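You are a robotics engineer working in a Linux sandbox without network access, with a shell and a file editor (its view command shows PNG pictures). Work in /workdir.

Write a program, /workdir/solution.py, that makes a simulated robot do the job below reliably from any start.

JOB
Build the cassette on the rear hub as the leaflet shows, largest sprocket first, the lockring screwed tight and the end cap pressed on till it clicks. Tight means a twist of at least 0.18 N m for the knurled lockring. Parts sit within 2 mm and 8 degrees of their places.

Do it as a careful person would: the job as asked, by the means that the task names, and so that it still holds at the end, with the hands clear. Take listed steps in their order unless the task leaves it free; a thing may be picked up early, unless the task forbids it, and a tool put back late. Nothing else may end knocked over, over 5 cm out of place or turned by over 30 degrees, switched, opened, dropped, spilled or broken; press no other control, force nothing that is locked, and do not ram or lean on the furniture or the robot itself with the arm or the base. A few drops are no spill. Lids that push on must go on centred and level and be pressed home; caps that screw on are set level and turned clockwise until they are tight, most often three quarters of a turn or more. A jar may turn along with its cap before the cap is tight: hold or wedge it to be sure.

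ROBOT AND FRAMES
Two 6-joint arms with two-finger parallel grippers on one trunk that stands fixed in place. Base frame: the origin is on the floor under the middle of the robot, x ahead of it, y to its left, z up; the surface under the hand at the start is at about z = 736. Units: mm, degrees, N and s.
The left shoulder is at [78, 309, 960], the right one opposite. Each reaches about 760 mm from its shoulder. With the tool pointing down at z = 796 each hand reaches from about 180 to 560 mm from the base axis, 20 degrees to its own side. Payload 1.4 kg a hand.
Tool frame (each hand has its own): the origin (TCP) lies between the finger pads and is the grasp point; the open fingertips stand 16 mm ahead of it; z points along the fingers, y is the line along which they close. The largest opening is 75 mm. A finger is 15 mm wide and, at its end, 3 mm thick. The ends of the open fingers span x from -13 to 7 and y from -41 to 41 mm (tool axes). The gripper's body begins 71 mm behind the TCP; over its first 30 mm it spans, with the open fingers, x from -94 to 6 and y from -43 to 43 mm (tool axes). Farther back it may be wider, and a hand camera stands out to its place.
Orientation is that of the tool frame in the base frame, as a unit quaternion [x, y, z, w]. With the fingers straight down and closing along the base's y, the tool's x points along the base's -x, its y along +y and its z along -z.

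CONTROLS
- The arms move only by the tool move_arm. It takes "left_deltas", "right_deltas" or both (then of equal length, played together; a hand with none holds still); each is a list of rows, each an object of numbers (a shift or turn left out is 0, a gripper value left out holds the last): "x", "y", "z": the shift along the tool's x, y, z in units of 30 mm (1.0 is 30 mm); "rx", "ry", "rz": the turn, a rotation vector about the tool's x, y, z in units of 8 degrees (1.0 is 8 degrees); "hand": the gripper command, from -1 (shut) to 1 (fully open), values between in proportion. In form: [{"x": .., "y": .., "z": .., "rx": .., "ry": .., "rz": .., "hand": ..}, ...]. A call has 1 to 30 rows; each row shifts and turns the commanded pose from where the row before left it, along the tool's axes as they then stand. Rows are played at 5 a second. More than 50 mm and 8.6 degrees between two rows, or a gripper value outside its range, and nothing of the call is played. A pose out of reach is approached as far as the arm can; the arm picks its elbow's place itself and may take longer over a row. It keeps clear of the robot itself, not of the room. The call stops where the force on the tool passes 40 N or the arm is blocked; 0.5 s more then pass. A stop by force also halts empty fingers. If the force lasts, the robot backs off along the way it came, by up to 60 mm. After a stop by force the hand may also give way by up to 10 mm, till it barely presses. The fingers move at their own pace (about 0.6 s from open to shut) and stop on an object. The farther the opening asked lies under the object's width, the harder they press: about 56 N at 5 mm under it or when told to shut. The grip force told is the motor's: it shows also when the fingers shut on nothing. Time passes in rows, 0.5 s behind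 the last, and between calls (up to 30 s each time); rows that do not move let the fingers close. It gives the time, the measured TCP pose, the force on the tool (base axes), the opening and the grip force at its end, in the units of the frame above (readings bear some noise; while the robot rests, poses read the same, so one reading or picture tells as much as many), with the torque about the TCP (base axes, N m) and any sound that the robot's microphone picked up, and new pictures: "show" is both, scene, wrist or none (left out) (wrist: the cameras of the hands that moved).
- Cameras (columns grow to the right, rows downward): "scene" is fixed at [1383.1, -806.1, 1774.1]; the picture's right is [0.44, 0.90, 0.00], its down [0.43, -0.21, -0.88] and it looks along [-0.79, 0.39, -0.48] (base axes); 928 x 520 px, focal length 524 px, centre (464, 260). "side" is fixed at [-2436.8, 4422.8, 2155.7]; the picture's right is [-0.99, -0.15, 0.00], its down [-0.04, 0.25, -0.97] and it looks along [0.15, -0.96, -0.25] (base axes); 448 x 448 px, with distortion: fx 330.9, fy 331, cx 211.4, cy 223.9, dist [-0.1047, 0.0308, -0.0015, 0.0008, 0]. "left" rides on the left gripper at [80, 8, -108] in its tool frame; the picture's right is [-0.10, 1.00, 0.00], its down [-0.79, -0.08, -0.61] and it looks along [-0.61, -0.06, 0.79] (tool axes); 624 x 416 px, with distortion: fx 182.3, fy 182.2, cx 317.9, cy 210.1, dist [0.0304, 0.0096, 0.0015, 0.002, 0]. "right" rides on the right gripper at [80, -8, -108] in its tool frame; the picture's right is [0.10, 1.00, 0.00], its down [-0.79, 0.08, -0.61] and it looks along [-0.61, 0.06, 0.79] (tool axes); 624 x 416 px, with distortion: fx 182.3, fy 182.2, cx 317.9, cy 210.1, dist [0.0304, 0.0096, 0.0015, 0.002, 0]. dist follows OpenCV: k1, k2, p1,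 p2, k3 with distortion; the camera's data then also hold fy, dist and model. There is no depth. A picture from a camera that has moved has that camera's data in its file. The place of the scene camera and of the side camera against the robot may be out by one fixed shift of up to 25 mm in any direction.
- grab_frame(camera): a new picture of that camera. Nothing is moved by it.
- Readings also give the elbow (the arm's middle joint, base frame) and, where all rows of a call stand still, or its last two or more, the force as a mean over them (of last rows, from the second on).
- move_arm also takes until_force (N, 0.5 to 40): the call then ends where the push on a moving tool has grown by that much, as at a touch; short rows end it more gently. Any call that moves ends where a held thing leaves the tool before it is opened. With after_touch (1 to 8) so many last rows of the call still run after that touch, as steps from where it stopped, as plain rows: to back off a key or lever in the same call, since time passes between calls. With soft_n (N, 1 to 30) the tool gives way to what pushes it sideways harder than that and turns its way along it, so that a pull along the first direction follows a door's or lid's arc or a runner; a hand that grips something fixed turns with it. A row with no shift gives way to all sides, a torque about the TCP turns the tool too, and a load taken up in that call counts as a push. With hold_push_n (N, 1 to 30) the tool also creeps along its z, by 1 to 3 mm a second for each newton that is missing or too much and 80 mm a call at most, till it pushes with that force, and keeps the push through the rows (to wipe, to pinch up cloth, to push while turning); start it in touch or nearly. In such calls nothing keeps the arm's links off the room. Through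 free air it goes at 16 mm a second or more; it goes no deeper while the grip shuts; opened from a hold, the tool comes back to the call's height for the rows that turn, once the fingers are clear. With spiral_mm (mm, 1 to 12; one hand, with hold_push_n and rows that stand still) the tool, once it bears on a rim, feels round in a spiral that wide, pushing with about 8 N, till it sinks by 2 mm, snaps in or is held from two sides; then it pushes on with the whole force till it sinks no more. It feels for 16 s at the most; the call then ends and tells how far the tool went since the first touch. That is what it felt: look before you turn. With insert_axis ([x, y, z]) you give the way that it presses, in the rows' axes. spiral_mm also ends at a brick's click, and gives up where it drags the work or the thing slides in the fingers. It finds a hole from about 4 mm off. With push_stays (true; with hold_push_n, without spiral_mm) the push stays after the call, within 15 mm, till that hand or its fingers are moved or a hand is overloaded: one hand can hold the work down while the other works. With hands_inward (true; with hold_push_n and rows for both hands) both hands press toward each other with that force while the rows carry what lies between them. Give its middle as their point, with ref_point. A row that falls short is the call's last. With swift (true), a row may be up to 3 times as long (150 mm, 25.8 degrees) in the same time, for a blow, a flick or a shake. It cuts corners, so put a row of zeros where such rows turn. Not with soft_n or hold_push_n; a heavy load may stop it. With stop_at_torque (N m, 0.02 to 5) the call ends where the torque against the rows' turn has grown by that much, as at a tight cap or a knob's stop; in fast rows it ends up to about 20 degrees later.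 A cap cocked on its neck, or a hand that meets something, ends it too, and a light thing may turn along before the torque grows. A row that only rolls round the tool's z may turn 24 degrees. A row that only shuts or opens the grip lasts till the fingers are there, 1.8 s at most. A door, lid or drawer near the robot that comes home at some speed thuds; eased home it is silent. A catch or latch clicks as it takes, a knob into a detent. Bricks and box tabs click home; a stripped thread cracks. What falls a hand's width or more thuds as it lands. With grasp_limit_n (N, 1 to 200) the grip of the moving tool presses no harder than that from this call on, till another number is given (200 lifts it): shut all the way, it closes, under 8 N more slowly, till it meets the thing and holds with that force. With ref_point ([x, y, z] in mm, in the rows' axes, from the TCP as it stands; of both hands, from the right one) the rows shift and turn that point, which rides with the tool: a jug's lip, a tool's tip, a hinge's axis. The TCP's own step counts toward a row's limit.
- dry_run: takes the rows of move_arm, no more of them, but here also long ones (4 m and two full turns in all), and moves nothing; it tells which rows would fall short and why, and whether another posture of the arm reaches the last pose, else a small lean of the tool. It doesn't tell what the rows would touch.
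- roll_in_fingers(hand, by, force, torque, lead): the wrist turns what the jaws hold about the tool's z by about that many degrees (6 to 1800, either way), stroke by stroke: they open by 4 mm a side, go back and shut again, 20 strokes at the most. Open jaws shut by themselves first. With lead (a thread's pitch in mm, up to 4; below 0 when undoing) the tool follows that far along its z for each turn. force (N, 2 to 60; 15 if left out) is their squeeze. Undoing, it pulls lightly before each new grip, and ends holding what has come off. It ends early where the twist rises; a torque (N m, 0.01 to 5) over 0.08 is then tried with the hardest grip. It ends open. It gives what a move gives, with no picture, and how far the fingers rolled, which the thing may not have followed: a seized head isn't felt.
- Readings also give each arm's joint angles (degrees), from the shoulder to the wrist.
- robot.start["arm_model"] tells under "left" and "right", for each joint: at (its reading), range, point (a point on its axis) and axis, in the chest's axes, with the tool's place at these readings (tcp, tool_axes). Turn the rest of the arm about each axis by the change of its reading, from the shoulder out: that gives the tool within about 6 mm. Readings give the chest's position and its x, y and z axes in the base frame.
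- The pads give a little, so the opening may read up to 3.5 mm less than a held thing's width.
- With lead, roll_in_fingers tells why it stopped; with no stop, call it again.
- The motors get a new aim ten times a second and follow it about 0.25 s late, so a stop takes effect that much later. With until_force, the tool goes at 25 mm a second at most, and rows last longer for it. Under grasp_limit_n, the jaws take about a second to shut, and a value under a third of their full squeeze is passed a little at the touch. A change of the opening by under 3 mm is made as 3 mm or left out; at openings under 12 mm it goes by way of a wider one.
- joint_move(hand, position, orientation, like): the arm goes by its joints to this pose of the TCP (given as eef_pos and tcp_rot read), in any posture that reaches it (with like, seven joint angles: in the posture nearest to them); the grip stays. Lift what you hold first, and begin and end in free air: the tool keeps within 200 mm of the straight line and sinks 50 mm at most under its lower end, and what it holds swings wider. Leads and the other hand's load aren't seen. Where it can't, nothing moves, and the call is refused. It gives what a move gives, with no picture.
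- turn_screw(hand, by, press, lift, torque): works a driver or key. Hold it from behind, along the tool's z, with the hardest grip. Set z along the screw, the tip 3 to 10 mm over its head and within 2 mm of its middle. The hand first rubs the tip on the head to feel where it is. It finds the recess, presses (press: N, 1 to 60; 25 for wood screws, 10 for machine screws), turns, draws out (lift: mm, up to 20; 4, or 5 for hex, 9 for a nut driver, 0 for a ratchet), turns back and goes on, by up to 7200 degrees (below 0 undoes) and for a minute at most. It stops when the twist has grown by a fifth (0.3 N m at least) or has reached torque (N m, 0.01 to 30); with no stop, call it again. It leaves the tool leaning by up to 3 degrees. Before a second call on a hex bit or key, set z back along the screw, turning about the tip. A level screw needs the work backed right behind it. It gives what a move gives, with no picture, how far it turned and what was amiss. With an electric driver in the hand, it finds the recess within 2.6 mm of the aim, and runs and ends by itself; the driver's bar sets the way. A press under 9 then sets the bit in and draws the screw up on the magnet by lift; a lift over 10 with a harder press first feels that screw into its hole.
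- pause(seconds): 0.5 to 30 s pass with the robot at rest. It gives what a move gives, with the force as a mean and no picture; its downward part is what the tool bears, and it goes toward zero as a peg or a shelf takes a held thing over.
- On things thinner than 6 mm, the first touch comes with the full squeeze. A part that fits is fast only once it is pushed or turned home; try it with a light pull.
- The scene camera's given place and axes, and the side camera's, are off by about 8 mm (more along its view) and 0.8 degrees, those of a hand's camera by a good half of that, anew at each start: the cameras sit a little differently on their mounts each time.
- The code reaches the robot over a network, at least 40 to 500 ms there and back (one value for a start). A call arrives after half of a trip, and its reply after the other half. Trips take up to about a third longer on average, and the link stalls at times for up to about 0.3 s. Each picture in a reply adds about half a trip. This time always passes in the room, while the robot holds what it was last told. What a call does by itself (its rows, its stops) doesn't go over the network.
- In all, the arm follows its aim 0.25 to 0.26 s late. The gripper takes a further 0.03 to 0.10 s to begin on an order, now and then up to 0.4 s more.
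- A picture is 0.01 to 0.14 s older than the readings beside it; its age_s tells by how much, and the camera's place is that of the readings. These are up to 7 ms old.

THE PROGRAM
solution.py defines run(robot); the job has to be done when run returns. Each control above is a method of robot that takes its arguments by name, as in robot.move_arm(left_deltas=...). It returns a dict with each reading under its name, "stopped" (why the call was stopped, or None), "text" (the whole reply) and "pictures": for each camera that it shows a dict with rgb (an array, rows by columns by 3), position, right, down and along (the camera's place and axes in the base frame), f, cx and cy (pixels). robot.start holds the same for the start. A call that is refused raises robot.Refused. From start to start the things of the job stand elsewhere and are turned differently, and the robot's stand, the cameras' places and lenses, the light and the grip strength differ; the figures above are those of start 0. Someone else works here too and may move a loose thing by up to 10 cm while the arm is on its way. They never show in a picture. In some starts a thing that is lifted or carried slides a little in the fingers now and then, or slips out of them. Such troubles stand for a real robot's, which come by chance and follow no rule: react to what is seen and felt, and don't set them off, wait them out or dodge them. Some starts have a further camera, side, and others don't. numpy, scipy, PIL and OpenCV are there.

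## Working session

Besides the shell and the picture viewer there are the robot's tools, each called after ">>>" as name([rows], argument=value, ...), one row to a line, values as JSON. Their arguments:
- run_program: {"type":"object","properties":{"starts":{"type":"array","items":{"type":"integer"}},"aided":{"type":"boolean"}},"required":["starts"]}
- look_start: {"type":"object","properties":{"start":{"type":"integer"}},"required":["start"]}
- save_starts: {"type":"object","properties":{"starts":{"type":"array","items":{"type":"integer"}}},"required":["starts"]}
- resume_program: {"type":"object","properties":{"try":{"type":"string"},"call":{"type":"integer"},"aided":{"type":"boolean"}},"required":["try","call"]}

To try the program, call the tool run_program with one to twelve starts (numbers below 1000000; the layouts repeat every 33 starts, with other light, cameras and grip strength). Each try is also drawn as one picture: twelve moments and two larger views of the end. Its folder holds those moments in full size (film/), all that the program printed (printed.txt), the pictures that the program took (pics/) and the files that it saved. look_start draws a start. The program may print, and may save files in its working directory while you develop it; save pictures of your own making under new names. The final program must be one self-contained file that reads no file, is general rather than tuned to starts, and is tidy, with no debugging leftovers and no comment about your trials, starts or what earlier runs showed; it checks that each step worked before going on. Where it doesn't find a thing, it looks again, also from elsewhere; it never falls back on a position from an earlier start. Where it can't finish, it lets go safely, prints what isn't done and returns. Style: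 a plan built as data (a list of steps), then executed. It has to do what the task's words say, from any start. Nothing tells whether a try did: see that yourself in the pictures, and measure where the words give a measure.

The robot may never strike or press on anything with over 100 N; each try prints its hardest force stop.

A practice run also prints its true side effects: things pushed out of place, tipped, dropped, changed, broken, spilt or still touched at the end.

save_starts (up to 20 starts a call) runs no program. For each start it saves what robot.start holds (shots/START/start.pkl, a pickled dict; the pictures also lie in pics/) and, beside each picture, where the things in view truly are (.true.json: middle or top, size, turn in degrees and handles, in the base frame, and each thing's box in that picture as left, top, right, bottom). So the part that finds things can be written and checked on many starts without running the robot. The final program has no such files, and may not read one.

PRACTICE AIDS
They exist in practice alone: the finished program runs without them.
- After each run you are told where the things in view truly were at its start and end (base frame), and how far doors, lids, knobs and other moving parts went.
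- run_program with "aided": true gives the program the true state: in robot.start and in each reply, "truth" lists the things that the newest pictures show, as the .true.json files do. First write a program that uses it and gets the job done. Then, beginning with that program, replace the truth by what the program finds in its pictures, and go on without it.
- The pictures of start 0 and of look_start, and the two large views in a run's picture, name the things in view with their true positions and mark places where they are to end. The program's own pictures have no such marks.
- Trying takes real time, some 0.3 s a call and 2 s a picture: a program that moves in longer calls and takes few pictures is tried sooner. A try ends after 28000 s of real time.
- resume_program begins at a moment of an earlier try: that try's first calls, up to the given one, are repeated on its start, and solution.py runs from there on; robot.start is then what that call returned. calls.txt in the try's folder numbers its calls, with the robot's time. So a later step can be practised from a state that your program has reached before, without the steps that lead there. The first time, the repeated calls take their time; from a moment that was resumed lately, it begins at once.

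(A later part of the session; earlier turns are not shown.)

```bash
cd /workdir; cat src/p2.py src/p3.py
```

```text
# ------------------------------------------------------- shapes of the things

Pinch = namedtuple("Pinch", "heading middle width play", defaults=[0])


class Shape:
    """A thing's edges, and the solid rings with which it hides other edges."""

    def __init__(self):
        self.rows, self.walls, self.solids = np.zeros((0, 16)), [], []

    def edge(self, path, side, face, rounding=0.0, weight=1.0):
        """Add the edge along a fine path, between a side wall and a top or bottom face."""
        steps = np.diff(path, axis=0)
        along, ones = unit(steps), np.ones((len(steps), 1))
        rank = (len(self.rows) + np.arange(len(steps))) * 0.618034 % 1
        self.rows = np.r_[self.rows, np.c_[
            path[:-1] + steps / 2, along, side * np.cross(along, UP), ones * face * UP,
            ones * rounding, ones * weight, np.linalg.norm(steps, axis=1), rank]]
        return self

    def outline(self, corners, spacing, side=1, face=1, **style):
        for a, b in zip(corners, np.roll(corners, -1, axis=0)):
            count = max(1, round(np.linalg.norm(b - a) / spacing))
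            self.edge(np.linspace(a, b, count + 1), side, face, **style)
        return self

    def ring(self, inner, outer, low, high, rounding=0.0, weight=1.0, faces=(1, -1)):
        for (radius, side), face in itertools.product(((outer, 1), (inner, -1)), faces):
            if radius:
                path = polar(radius, np.linspace(0, 360, int(4 * radius)), high if face > 0 else low)
                self.edge(path, side, face, rounding, weight)
        if high - low >= 3:
            self.walls.append((outer, low + 1.5, high - 1.5, weight))
        self.solids.append((inner, outer, low, high))
        return self

    def edges(self, eye, focal):
        """Points, directions and weights of the edges that face the eye, a few pixels apart."""
        pixels = focal * self.rows[:, 14] / np.linalg.norm(eye - self.rows[:, :3], axis=1)
        rows = self.rows[self.rows[:, 15] < pixels * self.rows[:, 13] / 2]
        point, along, side, face, rounding = np.split(rows[:, :13], [3, 6, 9, 12], axis=1)
        a, b = ((unit(eye - point) * n).sum(1, keepdims=True) for n in (side, face))
        crease = (a > 0) & (b > 0)
        normal = unit(np.where(crease, side + face, abs(b) * side + abs(a) * face))
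        weight = np.where(crease, np.where(rounding > 0.5, 0, 0.6), 1)
        found = np.c_[point + rounding * (normal - side - face), along, weight]
        found = [found[((np.maximum(a, b) > 0) & (weight > 0))[:, 0]]]
        for radius, low, high, density in self.walls:
            pixels = focal * (high - low) * np.hypot(*eye[:2]) / ((eye - high * UP) ** 2).sum()
            count = round(density * (4 + pixels / 2))
            graze = np.degrees(np.arccos(min(1.0, radius / np.hypot(*eye[:2]))))
            for angle in (bearing(eye) - graze, bearing(eye) + graze):
                found.append(np.c_[polar(radius, angle, np.linspace(low, high, count)),
                                   np.tile([0, 0, 1, 1], (count, 1))])
        return np.concatenate(found)

    def hides(self, eye, points):
        ray = points - eye
        rise = np.where(abs(ray[:, 2]) < 1e-6, 1e-6, ray[:, 2])
        nearest = -(ray[:, :2] @ eye[:2]) / (ray[:, :2] ** 2).sum(1)
        last = 1 - 1.5 / np.linalg.norm(ray, axis=1)
        hidden = np.zeros(len(points), bool)
        for inner, outer, low, high in self.solids:
            a, b = (low + 0.25 - eye[2]) / rise, (high - 0.25 - eye[2]) / rise
            enter, leave = np.maximum(np.minimum(a, b), 0), np.minimum(np.maximum(a, b), last)
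            t = np.array([np.clip(nearest, enter, leave), enter, leave])
            r = np.hypot(eye[0] + ray[:, 0] * t, eye[1] + ray[:, 1] * t)
            hidden |= (enter < leave) & (r[0] < outer - 0.25) & (r.max(0) > inner + 0.25)
        return hidden


class Thing:
    def __init__(self, shape, pose):
        self.shape, self.pose = shape, pose


class Part(Thing):
    """A loose part.  Its origin lies on its axis, in the face on which it rests."""

    def __init__(self, name, shape, post, radius, height, teeth=0, yaw=0):
        super().__init__(shape, Pose(post, turn(yaw * UP)))
        self.name, self.radius, self.height, self.teeth = name, radius, height, teeth
        self.post, self.flat = np.array(post, float), height < 5

    def near(self, place, within):
        return np.hypot(*(self.pose.p - place)[:2]) < within

    def pinches(self):
        """Ways to pinch the part by its rim, in its own frame.  A sprocket is held by two teeth."""
        level = max(self.height / 2, self.height - 3)
        if not self.teeth:
            return [Pinch(heading, level * UP, 2 * self.radius) for heading in range(0, 360, 10)]
        tips = polar(self.radius, np.arange(self.teeth) * 360 / self.teeth, level)
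        return [Pinch(bearing(a - b) - 90, (a + b) / 2, np.linalg.norm(a - b))
                for skip in {self.teeth // 2, (self.teeth + 1) // 2}
                for a, b in zip(tips, np.roll(tips, skip, axis=0))]

    def wall_pinches(self):
        """Ways to pinch a sprocket between a tooth and its bore; a finger may sink in beside them."""
        middle, width = (self.radius + BORE) / 2, self.radius - BORE
        return [Pinch(angle + side, polar(middle, angle, self.height / 2), width, play=7)
                for angle in np.linspace(0, 360, self.teeth, endpoint=False) for side in (-90, 90)]


BOARD = np.array([[-159.5, -349, 0], [139, -349, 0], [139, 349, 0], [-159.5, 349, 0]])
STAND = np.array([[-41.3, -59, 19.75], [41.3, -59, 19.75], [41.3, 59, 19.75], [-41.3, 59, 19.75]])
POST_TOP, SHOULDER, FREEHUB_TOP, CAP_SEAT, AXLE_TOP = 12.0, 108.0, 143.0, 153.0, 162.5
HUB, BORE, RIB_YAW, RIB_PITCH = np.zeros(3), 15.5, 30.0, 60.0
SPROCKET_POSTS = {17: (92, 290), 16: (-100, 290), 15: (-4, 200), 14: (-100, 110),
                  13: (92, 110), 12: (-4, 290), 11: (-100, 200)}
THIN_POSTS = [(-105, -115), (-105, -275), (85, -275), (85, -195), (-10, -275), (-105, -195)]
THICK_POST, LOCKRING_POST, CAP_POST = (-10, -195), (-10, -115), (85, -115)


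def splined(core, rib, half_width, yaw, z):
    """Corners of the outline of six ribs or notches."""
    angles = [-half_width, 0, half_width, half_width, RIB_PITCH / 2, RIB_PITCH - half_width]
    angles = (yaw + RIB_PITCH * np.arange(6)[:, None] + angles).ravel()
    return polar(np.tile([rib] * 3 + [core] * 3, 6) + 0.1, angles, z)


def sprocket(teeth):
    tip, height, half = 12.7 / (2 * np.sin(np.pi / teeth)) + 1.88, 1.85, np.pi / teeth
    flank = half - 2.9 / (tip - 3.5)
    angles = np.degrees(2 * half * np.arange(teeth)[:, None]
                        + [-flank, -1.3 / tip, 1.3 / tip, flank, half]).ravel()
    radii = tip - np.tile([3.5, 0, 0, 3.5, 5.6], teeth)
    shape = Shape()
    for face, z in ((1, height), (-1, 0)):
        shape.outline(polar(radii, angles, z), 2.2, 1, face)
        shape.outline(splined(BORE, 17.5, 16.7, 0, z), 2.2, -1, face)
    shape.solids.append((16.0, tip - 3.5, 0, height))
    post = (*SPROCKET_POSTS[teeth], POST_TOP)
    return Part(f"sprocket {teeth}", shape, post, tip, height, teeth, yaw=23 * teeth - 90)


def spacer(name, post, height):
    return Part(name, Shape().ring(17.6, 20.5, 0, height, 1.0), (*post, POST_TOP), 20.5, height)


def make_parts():
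    parts = [sprocket(teeth) for teeth in SPROCKET_POSTS]
    parts += [spacer(f"thin spacer {i + 1}", post, 3.0) for i, post in enumerate(THIN_POSTS)]
    parts += [spacer("thick spacer", THICK_POST, 4.5),
              Part("lockring", Shape().ring(8.3, 19.5, 0, 8, 0.3), (*LOCKRING_POST, 13), 19.5, 8),
              Part("end cap", Shape().ring(0, 10.4, 0, 13, 1.0), (*CAP_POST, 8), 10.4, 13)]
    return {part.name: part for part in parts}


def make_hub():
    hub = Shape().outline(STAND, 3, weight=0.15).outline(STAND * [1, 1, 0], 3, face=-1, weight=0.1)
    hub.ring(0, 7.5, FREEHUB_TOP, AXLE_TOP, 0.9, faces=(1,))
    hub.ring(12.8, 15, SHOULDER, FREEHUB_TOP, faces=()).walls.pop()
    hub.outline(splined(15, 17.05, 15, RIB_YAW, FREEHUB_TOP - 0.5), 2)
    hub.walls.append((16.95, SHOULDER + 1, FREEHUB_TOP - 2, 1))
    hub.ring(0, 19.5, 103, SHOULDER).ring(0, 29, 99.5, 103, 0.6).ring(0, 28, 48.5, 52, 0.6, 0.5)
    hub.solids += [(0, 16.3, SHOULDER, FREEHUB_TOP - 1), (0, 16, 20, 100), (0, 55, 0, 19)]
    return Thing(hub, Pose())


def make_board():
    """The board, followed by its wooden posts; the last two are those of the lockring and the cap."""
    things = [Thing(Shape().outline(BOARD, 3, weight=0.25), Pose())]
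    for places, radius, height, boss, top in ((SPROCKET_POSTS.values(), 19, POST_TOP, 14.5, 14.3),
                                              (THIN_POSTS + [THICK_POST], 19, POST_TOP, 15.9, 14.3),
                                              ([LOCKRING_POST], 13, 8.2, 6.5, 12.2),
                                              ([CAP_POST], 9.9, 8.2, 6.5, 12.0)):
        post = Shape().ring(0, radius, 0, height, 0.3, 0.4).ring(0, boss, height, top, 0.3, 0.4, faces=(1,))
        things += [Thing(post, Pose((*place, 0))) for place in places]
    return things


# A finger in the tool frame, y counted outward from its pad: its outline, and its hull.
FINGER_OUTLINE = np.array([
    [7.1, 22.7, -49.1], [7.1, 16.4, -34], [7.1, 7.5, -12.9], [6.9, 5.5, -1.1], [7, 2.6, 14.2],
    [6.4, 0.3, 14.7], [-4, 0.1, 14.5], [-16.5, 0.1, 0.9], [-25.6, 0.7, -9.4], [-41.9, 1.8, -27.3]])
FINGER_HULL = np.array([[7, 0, 15], [7, 3, 15], [-4, 0, 15], [-4, 3, 15], [7, 23, -49],
                        [7, 0, -75], [7, 23, -75], [-85, 0, -75], [-85, 15, -75]])
FINGER_END = np.r_[FINGER_HULL[:4], [[7, 6, 0], [-17, 0, 0], [-17, 5, 0]]]
GRIPPER_BODY = np.array(list(itertools.product((-94, 6), (-45, 45), (-71, -101))))
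FINGERTIP = np.array([7, 0, 15.5])


def both_fingers(points, gap):
    return [(points + [0, gap / 2, 0]) * [1, side, 1] for side in (1, -1)]


def finger_edges(gap):
    found = []
    for outline in both_fingers(FINGER_OUTLINE, gap):
        for a, b in zip(outline, outline[1:]):
            count = max(2, round(np.linalg.norm(b - a) / 2.2))
            found += [np.r_[a + (b - a) * (i + 0.5) / count, unit(b - a), 1] for i in range(count)]
    return np.array(found)


# -------------------------------------------------------------------- vision

DIRECTIONS = 8
Fit = namedtuple("Fit", "pose support")


def best_of(fits):
    return max(fits, key=lambda found: found.support, default=Fit(None, 0.0))


def sample(image, pixels, method=cv2.INTER_CUBIC):
    return cv2.remap(image, pixels.astype(np.float32), None, method, borderMode=cv2.BORDER_REPLICATE)


class View:
    """A picture and the pose of the camera that took it."""

    def __init__(self, picture, camera):
        self.rgb, self.camera, self.lens = picture["rgb"], camera, picture["dist"]
        self.focal = np.array([picture["f"], picture["fy"]])
        self.centre = np.array([picture["cx"] - 0.45, picture["cy"] - 0.9])
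        self.size = np.array(self.rgb.shape[1::-1])
        self.covered = np.pad(np.zeros(self.size[::-1] - 10, np.uint8), 5, constant_values=1)
        opponent = np.float32([[0.33, 0.33, 0.33], [0.8, 0, -0.8], [-0.45, 0.9, -0.45]])
        smooth = cv2.GaussianBlur(self.rgb.astype(np.float32), (0, 0), 0.6)
        self.image = cv2.transform(22 * np.sqrt(smooth + 20), opponent)
        self.maps = self.edge_maps()

    def edge_maps(self):
        """How much of an edge lies near each pixel, by direction: a wide and a narrow map."""
        gx, gy = (cv2.Sobel(self.image, -1, *order, scale=1 / 8) for order in ((1, 0), (0, 1)))
        xx, xy, yy = (cv2.transform(m, np.ones((1, 3))) for m in (gx * gx, gx * gy, gy * gy))
        total = xx + yy + 1e-6
        size = np.sqrt(total)
        self.grain = float(np.percentile(size[::4, ::4], 30))
        strength = np.clip((size - 1.5 * self.grain) / 7, 0, 1) * total / cv2.dilate(total, None)
        wide, narrow = [], []
        for angle in np.arange(DIRECTIONS) * np.pi / DIRECTIONS:
            c, s = float(np.cos(angle)), float(np.sin(angle))
            share = (c * c * xx + 2 * c * s * xy + s * s * yy) / total
            edge = strength * np.square(np.square(share))
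            wide.append(cv2.GaussianBlur(cv2.dilate(edge, None), (0, 0), 1.6))
            narrow.append(cv2.GaussianBlur(edge, (0, 0), 0.6))
        return np.array(wide), np.array(narrow)

    def project(self, points):
        q = (points - self.camera.p) @ self.camera.R
        x, y = (np.clip(q[..., i] / np.maximum(q[..., 2], 1e-3), -3, 3) for i in (0, 1))
        k1, k2, p1, p2, k3 = self.lens
        r = np.minimum(x * x + y * y, 5)
        gain = 1 + r * (k1 + r * (k2 + r * k3))
        return np.stack([x * gain + 2 * p1 * x * y + p2 * (r + 2 * x * x),
                         y * gain + 2 * p2 * x * y + p1 * (r + 2 * y * y)], -1) * self.focal + self.centre

    def index(self, pixels):
        column, row = (np.clip(pixels[..., i] + 0.5, 0, self.size[i] - 1).astype(int) for i in (0, 1))
        return row, column

    def cover(self, hand, gap):
        """Leave out the part of the picture that a gripper fills."""
        for hull in both_fingers(FINGER_HULL, gap) + [GRIPPER_BODY]:
            corners = cv2.convexHull(np.round(self.project(hand(hull))).astype(np.int32))
            cv2.fillConvexPoly(self.covered, corners, 1)
            cv2.polylines(self.covered, [corners], True, 1, 3)

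    def shows(self, points):
        return self.covered[self.index(self.project(points))] == 0

    def visible_edges(self, things, scene, density=1):
        """The edges of these things, in the board frame, that nothing in the scene hides."""
        found = []
        for thing in things:
            edges = thing.shape.edges(thing.pose.inverse()(self.camera.p), density * self.focal[0])
            found.append(moved(edges, thing.pose))
        found = np.concatenate(found)
        found = found[self.shows(found[:, :3])]
        for thing in scene:
            local = thing.pose.inverse()
            found = found[~thing.shape.hides(local(self.camera.p), local(found[:, :3]))]
        return found

    def edges_across(self, pixels, normals, reach=4):
        """Offsets and weights of the three strongest edges along each normal."""
        steps = np.arange(-reach - 1, reach + 1.1, 0.5)
        line = pixels[:, None] + normals[:, None] * steps[:, None]
        along = (normals[:, ::-1] * [1, -1])[:, None]
        profile = sum(sample(self.image, line + k * along) for k in (-0.8, 0, 0.8)) / 3
        slope = np.linalg.norm(profile[:, 2:] - profile[:, :-2], axis=2)
        before, peak, after = slope[:, :-2], slope[:, 1:-1], slope[:, 2:]
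        offsets = steps[2:-2] + 0.25 * (before - after) / np.minimum(before - 2 * peak + after, -1e-3)
        peak = np.where((peak > before) & (peak >= after), peak, 0)
        best = np.argsort(-peak, axis=1)[:, :3]
        peak, offsets = np.take_along_axis(peak, best, 1), np.take_along_axis(offsets, best, 1)
        return offsets, np.clip((peak - 2 * self.grain) / 6, 0, 1) * peak / (peak[:, :1] + 1e-6)


def moved(edges, pose):
    return np.c_[pose(edges[:, :3]), edges[:, 3:6] @ pose.R.T, edges[:, 6]]


def spread(shift, angle):
    """Columns of twists, each one standard deviation of what a pose may be off by."""
    return np.diag(np.r_[np.broadcast_to(shift, 3), np.broadcast_to(angle, 3)].astype(float))


CERTAIN = np.zeros((6, 1))


class Overlay:
    """Model edges laid over a view, and how they move as the model's pose does."""

    def __init__(self, view, edges, pose=Pose(), doubt=CERTAIN):
        points, along = pose(edges[:, :3]), edges[:, 3:6] @ pose.R.T
        self.view, self.weights, self.pixels = view, edges[:, 6], view.project(points)
        self.normals = unit(view.project(points + 0.1 * along) - self.pixels)[:, ::-1] * [1, -1]
        shifts = doubt.T[:, None, :3] + np.cross(np.radians(doubt.T[:, None, 3:]), points - pose.p)
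        self.flow = (view.project(points + 0.01 * shifts) - self.pixels) / 0.01
        self.bins = np.round(bearing(self.normals.T) * DIRECTIONS / 180).astype(int) % DIRECTIONS

    def scores(self, guesses, level):
        some = slice(None, None, 1 + len(self.pixels) // 400)
        pixels = self.pixels[some] + np.tensordot(guesses, self.flow[:, some], 1)
        found = self.view.maps[level][(self.bins[some], *self.view.index(pixels))]
        return found @ self.weights[some] / self.weights[some].sum()


def search(sights, pose, doubt):
    """The best pose within the doubt, to about a pixel.  Sights pair views with model edges."""
    random = np.random.default_rng(0)
    overlays = [Overlay(view, edges, pose, doubt) for view, edges in sights]
    best = np.zeros((1, doubt.shape[1]))
    for level, scatter, count in ((0, 1.2, 1500), (0, 0.5, 700), (0, 0.25, 500), (1, 0.15, 500), (1, 0.07, 300)):
        guesses = best[random.integers(len(best), size=count)]
        guesses = np.r_[best, guesses + scatter * random.normal(size=guesses.shape)]
        score = np.mean([overlay.scores(guesses, level) for overlay in overlays], axis=0)
        best = guesses[np.argsort(0.003 * (guesses ** 2).sum(1) - score)[:25]]
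    return pose + doubt @ best[0]


def refine(sights, pose, doubt):
    """Draw the model's edges onto the nearest ones in the views, to a fraction of a pixel."""
    overlays = [Overlay(view, edges, pose, doubt) for view, edges in sights]
    found = [overlay.view.edges_across(overlay.pixels, overlay.normals) for overlay in overlays]
    offsets, strengths = (np.concatenate(column) for column in zip(*found))
    slopes = np.concatenate([(overlay.flow * overlay.normals).sum(2).T for overlay in overlays])
    weights = np.concatenate([overlay.weights for overlay in overlays])
    change = np.zeros(doubt.shape[1])
    for width in (1.3, 1.1, 0.9, 0.8, 0.7, 0.6, 0.6, 0.6, 0.6):
        match = strengths * np.exp(-0.5 * ((offsets - (slopes @ change)[:, None]) / width) ** 2)
        match *= weights[:, None] / (match.sum(1, keepdims=True) + 0.2)
        change = np.linalg.solve(slopes.T * match.sum(1) @ slopes + 0.5 * np.eye(len(change)),
                                 slopes.T @ (match * offsets).sum(1))
    return Fit(pose + doubt @ change, match.sum() / weights.sum())


def fit(sights_at, pose, doubt):
    """Search and refine a pose; sights_at gives the sights to be expected of a pose."""
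    result = Fit(pose, 0.0)
    for stage in range(3):
        sights = [(view, edges) for view, edges in sights_at(result.pose) if len(edges) >= 8]
        if not sights:
            return Fit(pose, 0.0)
        result = refine(sights, result.pose, doubt) if stage else Fit(search(sights, pose, doubt), 0.0)
    return result


def fit_things(views, things, pose, doubt, scene):
    """Fit the pose of the first of the things; the others ride on it."""
    others = [thing for thing in scene if thing not in things]

    def sights_at(pose):
        ghosts = [Thing(thing.shape, pose @ things[0].pose.inverse() @ thing.pose) for thing in things]
        return [(view, moved(view.visible_edges(ghosts, others + ghosts), pose.inverse())) for view in views]
    return fit(sights_at, pose, doubt)


def fit_camera(view, scene, pivot, doubt, unsure=()):
    """Correct a view's camera by the scene it shows; the doubt is that of a pose at the pivot."""
    origin, known = Pose(pivot), [thing for thing in scene if thing not in unsure]
    sights = [(view, moved(view.visible_edges(known, scene), origin.inverse()))]
    found = fit(lambda pose: sights, origin, doubt)
    return Fit(origin @ found.pose.inverse() @ view.camera, found.support)


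def evidence(views, thing, scene):
    """The support of those of a thing's edges that nothing else in the scene accounts for."""
    sights = []
    for view in views:
        edges = view.visible_edges([thing], scene + [thing])
        own, known = Overlay(view, edges), Overlay(view, view.visible_edges(scene, scene, 3))
        apart = own.pixels[:, None] - known.pixels
        alike = (abs(apart).max(2) < 4) & (abs((apart * known.normals).sum(2)) < 1.2)
        alike &= abs(own.normals @ known.normals.T) > 0.9
        edge_on = abs(unit(view.camera.p - thing.pose.p) @ thing.pose.R[:, 2]) < 0.2
        if not (edge_on or alike.any(1).all()):
            sights.append((view, edges[~alike.any(1)]))
    count = sum(len(edges) for _, edges in sights)
    return count and refine(sights, Pose(), CERTAIN).support * count / (count + 25)


def contrast(view, part, places, axes):
    """For many poses, how much a part's face would stand out from what lies within and around it."""
    inner, outer = part.shape.solids[0][:2]
    inset = min(2.5, (outer - inner) / 2)
    radii = np.array([inner + inset, inner - 3.5 if inner else outer + 4, outer - inset, part.radius + 4])
    circles = polar(radii[:, None], np.arange(0, 360, 24), part.height).reshape(-1, 3)
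    pixels = view.project(places[:, None] + circles @ axes.transpose(0, 2, 1))
    a, within, b, around = np.split(sample(view.image, pixels, cv2.INTER_LINEAR), 4, axis=1)
    ridge = np.sqrt(np.maximum(((a - within) * (b - around) - (a - b) ** 2).sum(2), 0))
    return (ridge / (ridge + 15) * (1 - view.covered[view.index(pixels[:, :ridge.shape[1]])])).mean(1)


def likely_poses(views, part, centre, taken):
    """Poses round a centre in which a part may lie, flat or leaning, apart from the places taken."""
    random, count = np.random.default_rng(), 32000
    lean = random.uniform(8, 42, count) * (random.random(count) < 0.65 * (part.radius > part.height))
    height = np.where(lean > 0, part.radius * np.sin(np.radians(lean)), random.choice([-8, 0, 0, 5, 14, 20], count))
    places = centre * [1, 1, 0] + polar(190 * random.random(count) ** 0.8, random.uniform(0, 360, count), height)
    leans = polar(lean, random.uniform(0, 360, count))
    for scatter, keep in ((3, 200), (2.5, 100), (2, 50), (1.5, 30), (1, 20), (0, 14)):
        axes = turn(leans)
        score = sum(contrast(view, part, places, axes) for view in views)
        score *= np.linalg.norm((places[:, None] - taken)[..., :2], axis=2).min(1) > 8
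        score *= (abs(places[:, :2]) < [200, 400]).all(1)
        score *= (places[:, 2] > part.radius * np.hypot(*axes[:, 2, :2].T) - 13) & (axes[:, 2, 2] > 0.65)
        kept = []
        for _ in range(keep):
            kept.append(score.argmax())
            score[np.linalg.norm(places - places[kept[-1]], axis=1) < 8] = -1
        kept = np.repeat(kept, 10000 // keep if scatter else 1)
        places = places[kept] + scatter * random.normal(size=(len(kept), 3))
        leans = leans[kept] + scatter * random.normal(size=(len(kept), 3)) * [3, 3, 0] * (leans[kept] != 0)
    return [Pose(place, axes) for place, axes in zip(places, turn(leans))]


def fit_stray(views, part, guess, scene):
    """Fit a part in any pose near a guess; the support is the evidence for it."""
    for shift, lean, spin in ((2.5, 7, 10), (1, 3, 3)):
        guess = fit_things(views, [part], guess, spread(shift, (lean, lean, spin * bool(part.teeth))), scene).pose
    return Fit(guess, evidence(views, Thing(part.shape, guess), [thing for thing in scene if thing is not part]))


def fit_mount(shots, nominal):
    """Where a camera truly sits on its gripper, from pictures of the fingers with their gaps."""
    origin = Pose(nominal.p)
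    sights = [(View(picture, nominal), moved(finger_edges(gap), origin.inverse())) for picture, gap in shots]
    found = fit(lambda pose: sights, search(sights, origin, spread(5, 0)), spread(1.5, 0.15))
    return Fit(origin @ found.pose.inverse() @ nominal, found.support)


def find_board(view, posts, height):
    """Rough camera poses in the board frame, from a view whose camera is given in the base frame.

    The wooden posts show as warm spots on the blue board, and their pattern is matched.
    """
    cell, corner = 3.0, np.array([120, -600, height])
    grid = corner + cell * np.stack(np.meshgrid(np.arange(230), np.arange(400), 0, indexing="ij"), -1)[:, :, 0]
    pixels = view.project(grid)
    colour = np.log(cv2.GaussianBlur(view.rgb.astype(np.float32), (0, 0), 0.7) + 12)
    warmth = sample(np.clip(colour[..., 0] - colour[..., 2], -0.6, 0.3), pixels)
    contrast = ndimage.gaussian_filter(warmth, 10 / cell) - ndimage.gaussian_filter(warmth, 30 / cell)
    spots = (contrast == ndimage.maximum_filter(contrast, 15)) & (contrast > 0.07) & view.shows(grid)
    if spots.sum() < 6:
        return []
    distance, nearest = ndimage.distance_transform_edt(~spots, cell, return_indices=True)
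    closeness = np.pad(np.exp(-(distance / 16) ** 2), 130)
    matches = []
    for yaw, scale in itertools.product(range(-30, 31, 3), (0.92, 0.96, 1, 1.04, 1.08)):
        cells = np.round(scale * posts @ turn([0, 0, yaw]).T / cell).astype(int)[:, :2]
        score = sum(closeness[i:i + spots.shape[0], j:j + spots.shape[1]] for i, j in cells + 130)
        at = np.unravel_index(score.argmax(), score.shape)
        matches.append((score[at], yaw, at, cells))
    given, cameras = view.camera, []
    for _, yaw, at, cells in sorted(matches, key=lambda match: -match[0])[:4]:
        rows, columns = np.clip(cells + at, 0, np.array(spots.shape) - 1).T
        near = distance[rows, columns] < 20
        seen = pixels[tuple(nearest[:, rows, columns])][near]
        start = Pose(grid[at] - posts[0, 2] * UP, turn([0, 0, yaw])).inverse() @ given

        def misfit(twist):
            view.camera = start + twist
            return np.r_[(view.project(posts[near]) - seen).ravel(), twist[:3] / 40, twist[3:] / 5]
        cameras.append(start + least_squares(misfit, np.zeros(6), loss="soft_l1").x)
    view.camera = given
    return cameras
```

```bash
cd /workdir; cat src/p4.py
```

```text
# ---------------------------------------------------------------------- arms

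SIGN = {"left": 1, "right": -1}
UPPER_ARM, FOREARM, WRIST_LINK, WRIST = 264.0, 252.2, 74.0, np.array([-44, 0, -166.3])
CROSSBAR, COLUMN = np.array([158, np.inf, 843]), 37.0   # the trunk's front top edge; an arm's foot
FULL_GAP = 75.0
SLACK = spread(0.8, 0.25)
GOOD_SCENE = 0.47


def shoulder(side):
    return np.array([60.0, 300.0 * SIGN[side], 960.0])


def posture(side, pose):
    """For a tool pose in the base frame: the degrees left to the nearest joint limit
    (the stretched elbow is one), and the tool's twist for a degree of each joint."""
    wrist = pose(WRIST)
    out = polar(1, bearing(wrist - shoulder(side)))
    across, root = np.array([-out[1], out[0], 0]), shoulder(side) + 20 * out
    swing = pose.R[:, 2] @ across
    link = unit(pose.R[:, 2] - swing * across)
    fifth = np.cross(across, link)
    reach = wrist - WRIST_LINK * link - root
    bend = np.arccos(np.clip((reach @ reach - UPPER_ARM ** 2 - FOREARM ** 2) / (2 * UPPER_ARM * FOREARM), -1, 1))
    lift = np.arctan2(reach @ out, reach[2]) - np.arctan2(FOREARM * np.sin(bend), UPPER_ARM + FOREARM * np.cos(bend))
    elbow = root + UPPER_ARM * (np.sin(lift) * out + np.cos(lift) * UP)
    bend, lift, swing = np.degrees([bend, lift, np.arcsin(swing)])
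    nod = 166.2 - bearing((-link[2], link @ out)) - lift - bend
    margin = min(bend - 12, 160 - bend, 88 - abs(nod), 88 - abs(swing), 118 - abs(bearing(fifth @ pose.R)))
    axes = np.array([UP, across, across, across, fifth, pose.R[:, 2]])
    points = np.array([shoulder(side), root, elbow, root + reach, wrist, wrist])
    return margin, np.c_[np.cross(np.radians(axes), pose.p - points), axes].T


def between(start, goal, step, angle):
    """Evenly spaced poses from just after the start up to the goal."""
    twist = goal - start
    count = int(max(np.linalg.norm(twist[:3]) / step, np.linalg.norm(twist[3:]) / angle)) + 1
    return [start + twist * (i + 1) / count for i in range(count)]


def along(way):
    """Poses a few centimetres apart, on a way that is given by its corners."""
    return [pose for a, b in zip(way, way[1:]) for pose in between(a, b, 25, 20)]


def gripper_balls(hand, gap):
    """Centres and radii of balls that hold the gripper, wrist and camera, fingertips apart."""
    half = gap / 2
    balls = np.array([[-12, half + 4, -20, 20], [-15, half + 8, -52, 25], [-55, half + 4, -55, 25],
                      [-20, 22, -86, 34], [-68, 22, -86, 34], [-44, 0, -130, 38],
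                      [-44, 0, -175, 52], [-44, 0, -240, 55], [35, 0, -120, 25], [87, 0, -117, 32]])
    balls = np.r_[balls, balls[:5] * [1, -1, 1, 1]]
    return hand(balls[:, :3]), balls[:, 3]


def distance_to(balls, hand, gap):
    """How far a gripper stays from some balls."""
    centres, radii = gripper_balls(hand, gap)
    return (np.linalg.norm(centres[:, None] - balls[0], axis=2) - radii[:, None] - balls[1]).min()


class Arm:
    """An arm that is steered in the board frame.

    Its readings are off the truth.  Each picture refines a belief of where the board
    stands (x, y, z, yaw) and of each joint's offset; what is left over is the slack.
    The arm also rests a little off its aim; the trim makes up for that.
    """

    def __init__(self, job, side):
        self.job, self.side, self.sign = job, side, SIGN[side]
        self.belief, self.slack, self.covariance = np.zeros(10), np.zeros(6), None
        self.aim, self.trim, self.mount = self.reading, np.zeros(6), None

    def read(self, name):
        return self.job.reply[f"{self.side}_{name}"]

    @property
    def reading(self):
        return Pose(self.read("eef_pos"), Rotation.from_quat(self.read("tcp_rot")).as_matrix())

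    @property
    def gap(self):
        return self.read("finger_gap")

    @property
    def board(self):
        return Pose(self.belief[:3], turn(self.belief[3] * UP))

    @property
    def hand(self):
        return self.board.inverse() @ (self.reading + self.error(self.reading))

    def error(self, reading):
        return posture(self.side, reading)[1] @ self.belief[4:] + self.slack

    def reading_for(self, hand):
        true = reading = self.board @ hand
        for _ in range(3):
            reading = true + -self.error(reading)
        return reading

    def margin(self, hand):
        """The degrees left to a joint's limit or the millimetres to the trunk, whichever are fewer."""
        true = self.board @ hand
        reading = true + -self.error(true)
        centres, radii = gripper_balls(reading, FULL_GAP)
        trunk = np.minimum(np.linalg.norm(np.maximum(centres - CROSSBAR, 0), axis=1),
                           np.hypot(*(centres - shoulder(self.side))[:, :2].T) - COLUMN)
        return min(posture(self.side, reading)[0], (trunk - radii).min())

    def heading_to(self, point):
        return bearing(point - self.board.inverse()(shoulder(self.side)))

    def sensitivity(self):
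        lever = np.cross(np.radians(UP), self.reading.p - self.board.p)
        return np.c_[-np.eye(6, 3), -np.r_[lever, UP], posture(self.side, self.reading)[1]]

    def doubt(self):
        slopes = self.sensitivity()
        return np.linalg.cholesky(slopes @ self.covariance @ slopes.T + SLACK ** 2)

    def learn(self, hand):
        """Take in where a picture shows the hand to be."""
        self.slack = np.zeros(6)
        if self.covariance is None:
            yaw = (self.reading @ hand.inverse()).yaw
            self.belief = np.r_[self.reading.p - turn(yaw * UP) @ hand.p, yaw, np.zeros(6)]
            self.covariance = np.diag(np.square([30, 30, 30, 8, 0.3, 1, 1.3, 1.5, 1.5, 2.5]))
        slopes, doubt = self.sensitivity(), self.doubt()
        gain = self.covariance @ slopes.T @ np.linalg.inv(doubt @ doubt.T)
        self.belief += gain @ (self.board @ hand - self.board @ self.hand)
        self.covariance += 1e-3 * np.eye(10) - gain @ slopes @ self.covariance
        self.slack = self.board @ hand - self.board @ self.hand

    def reframe(self, origin):
        board = self.board @ origin
        self.belief[:4] = *board.p, board.yaw

    def play(self, path, gap=None, **options):
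        """Lead the aim along a path, past poses just out of reach; tell why it was stopped, if it was."""
        shortfall = 0
        while path:
            rows = []
            for before, pose in zip([self.aim] + path, path[:30]):
                twist = (before.inverse() @ pose - Pose()) / [30, 30, 30, 8, 8, 8]
                rows.append(dict(zip(("x", "y", "z", "rx", "ry", "rz"), twist.tolist())))
            if gap is not None:
                rows[0]["hand"] = float(np.clip(2 * gap / FULL_GAP - 1, -1, 1))
            reply = self.job.reply = self.job.robot.move_arm(**{f"{self.side}_deltas": rows}, **options)
            self.job.heard += [line for line in reply["text"].splitlines() if line.startswith("heard")]
            if reply["stopped"]:
                self.aim = self.reading
                return reply["stopped"]
            short = re.search(r"out of reach.*?row (\d+)", reply["text"])
            played = int(short[1]) if short else len(rows)
            self.aim, path = path[played - 1], path[played:]
            if short:
                wanted, self.aim = self.aim, self.reading + self.trim
                shortfall += 3 + np.linalg.norm(wanted.p - self.aim.p)
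                if shortfall > 40:
                    return f"the {self.side} arm does not reach"
                path = path and between(self.aim, path[0], 35, 7) + path[1:]
        return None

    def push(self, *poses, step=35, angle=7, **options):
        """Go through poses of the hand, where something may hold it back."""
        path = [self.aim]
        for pose in poses:
            path += between(path[-1], self.reading_for(pose) + self.trim, step, angle)
        last = path[-1] - path[-2]
        if np.linalg.norm(last[:3]) > 6:
            path[-1:] = [path[-2] + share * last for share in (0.6, 0.9, 1)]
        return self.play(path[1:], **options)

    def move(self, *poses, **options):
        """Go through poses of the hand in free air."""
        stopped = self.push(*poses, **options)
        if stopped:
            raise Failed(stopped)
        self.trim += 0.3 * (self.aim - self.reading - self.trim)

    def settle(self, goal, within, tries=5):
        """Edge toward a pose; the joints stick and slip, so that takes several steps."""
        for _ in range(tries):
            off = goal - self.hand
            if np.linalg.norm(off[:3] / within) < 1 and np.linalg.norm(off[3:]) < 0.8:
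                break
            self.move(goal)

    def open(self, gap, **options):
        self.play([self.aim], gap, **options)

    def picture(self):
        return self.job.robot.grab_frame(camera=self.side)["pictures"][self.side]
```

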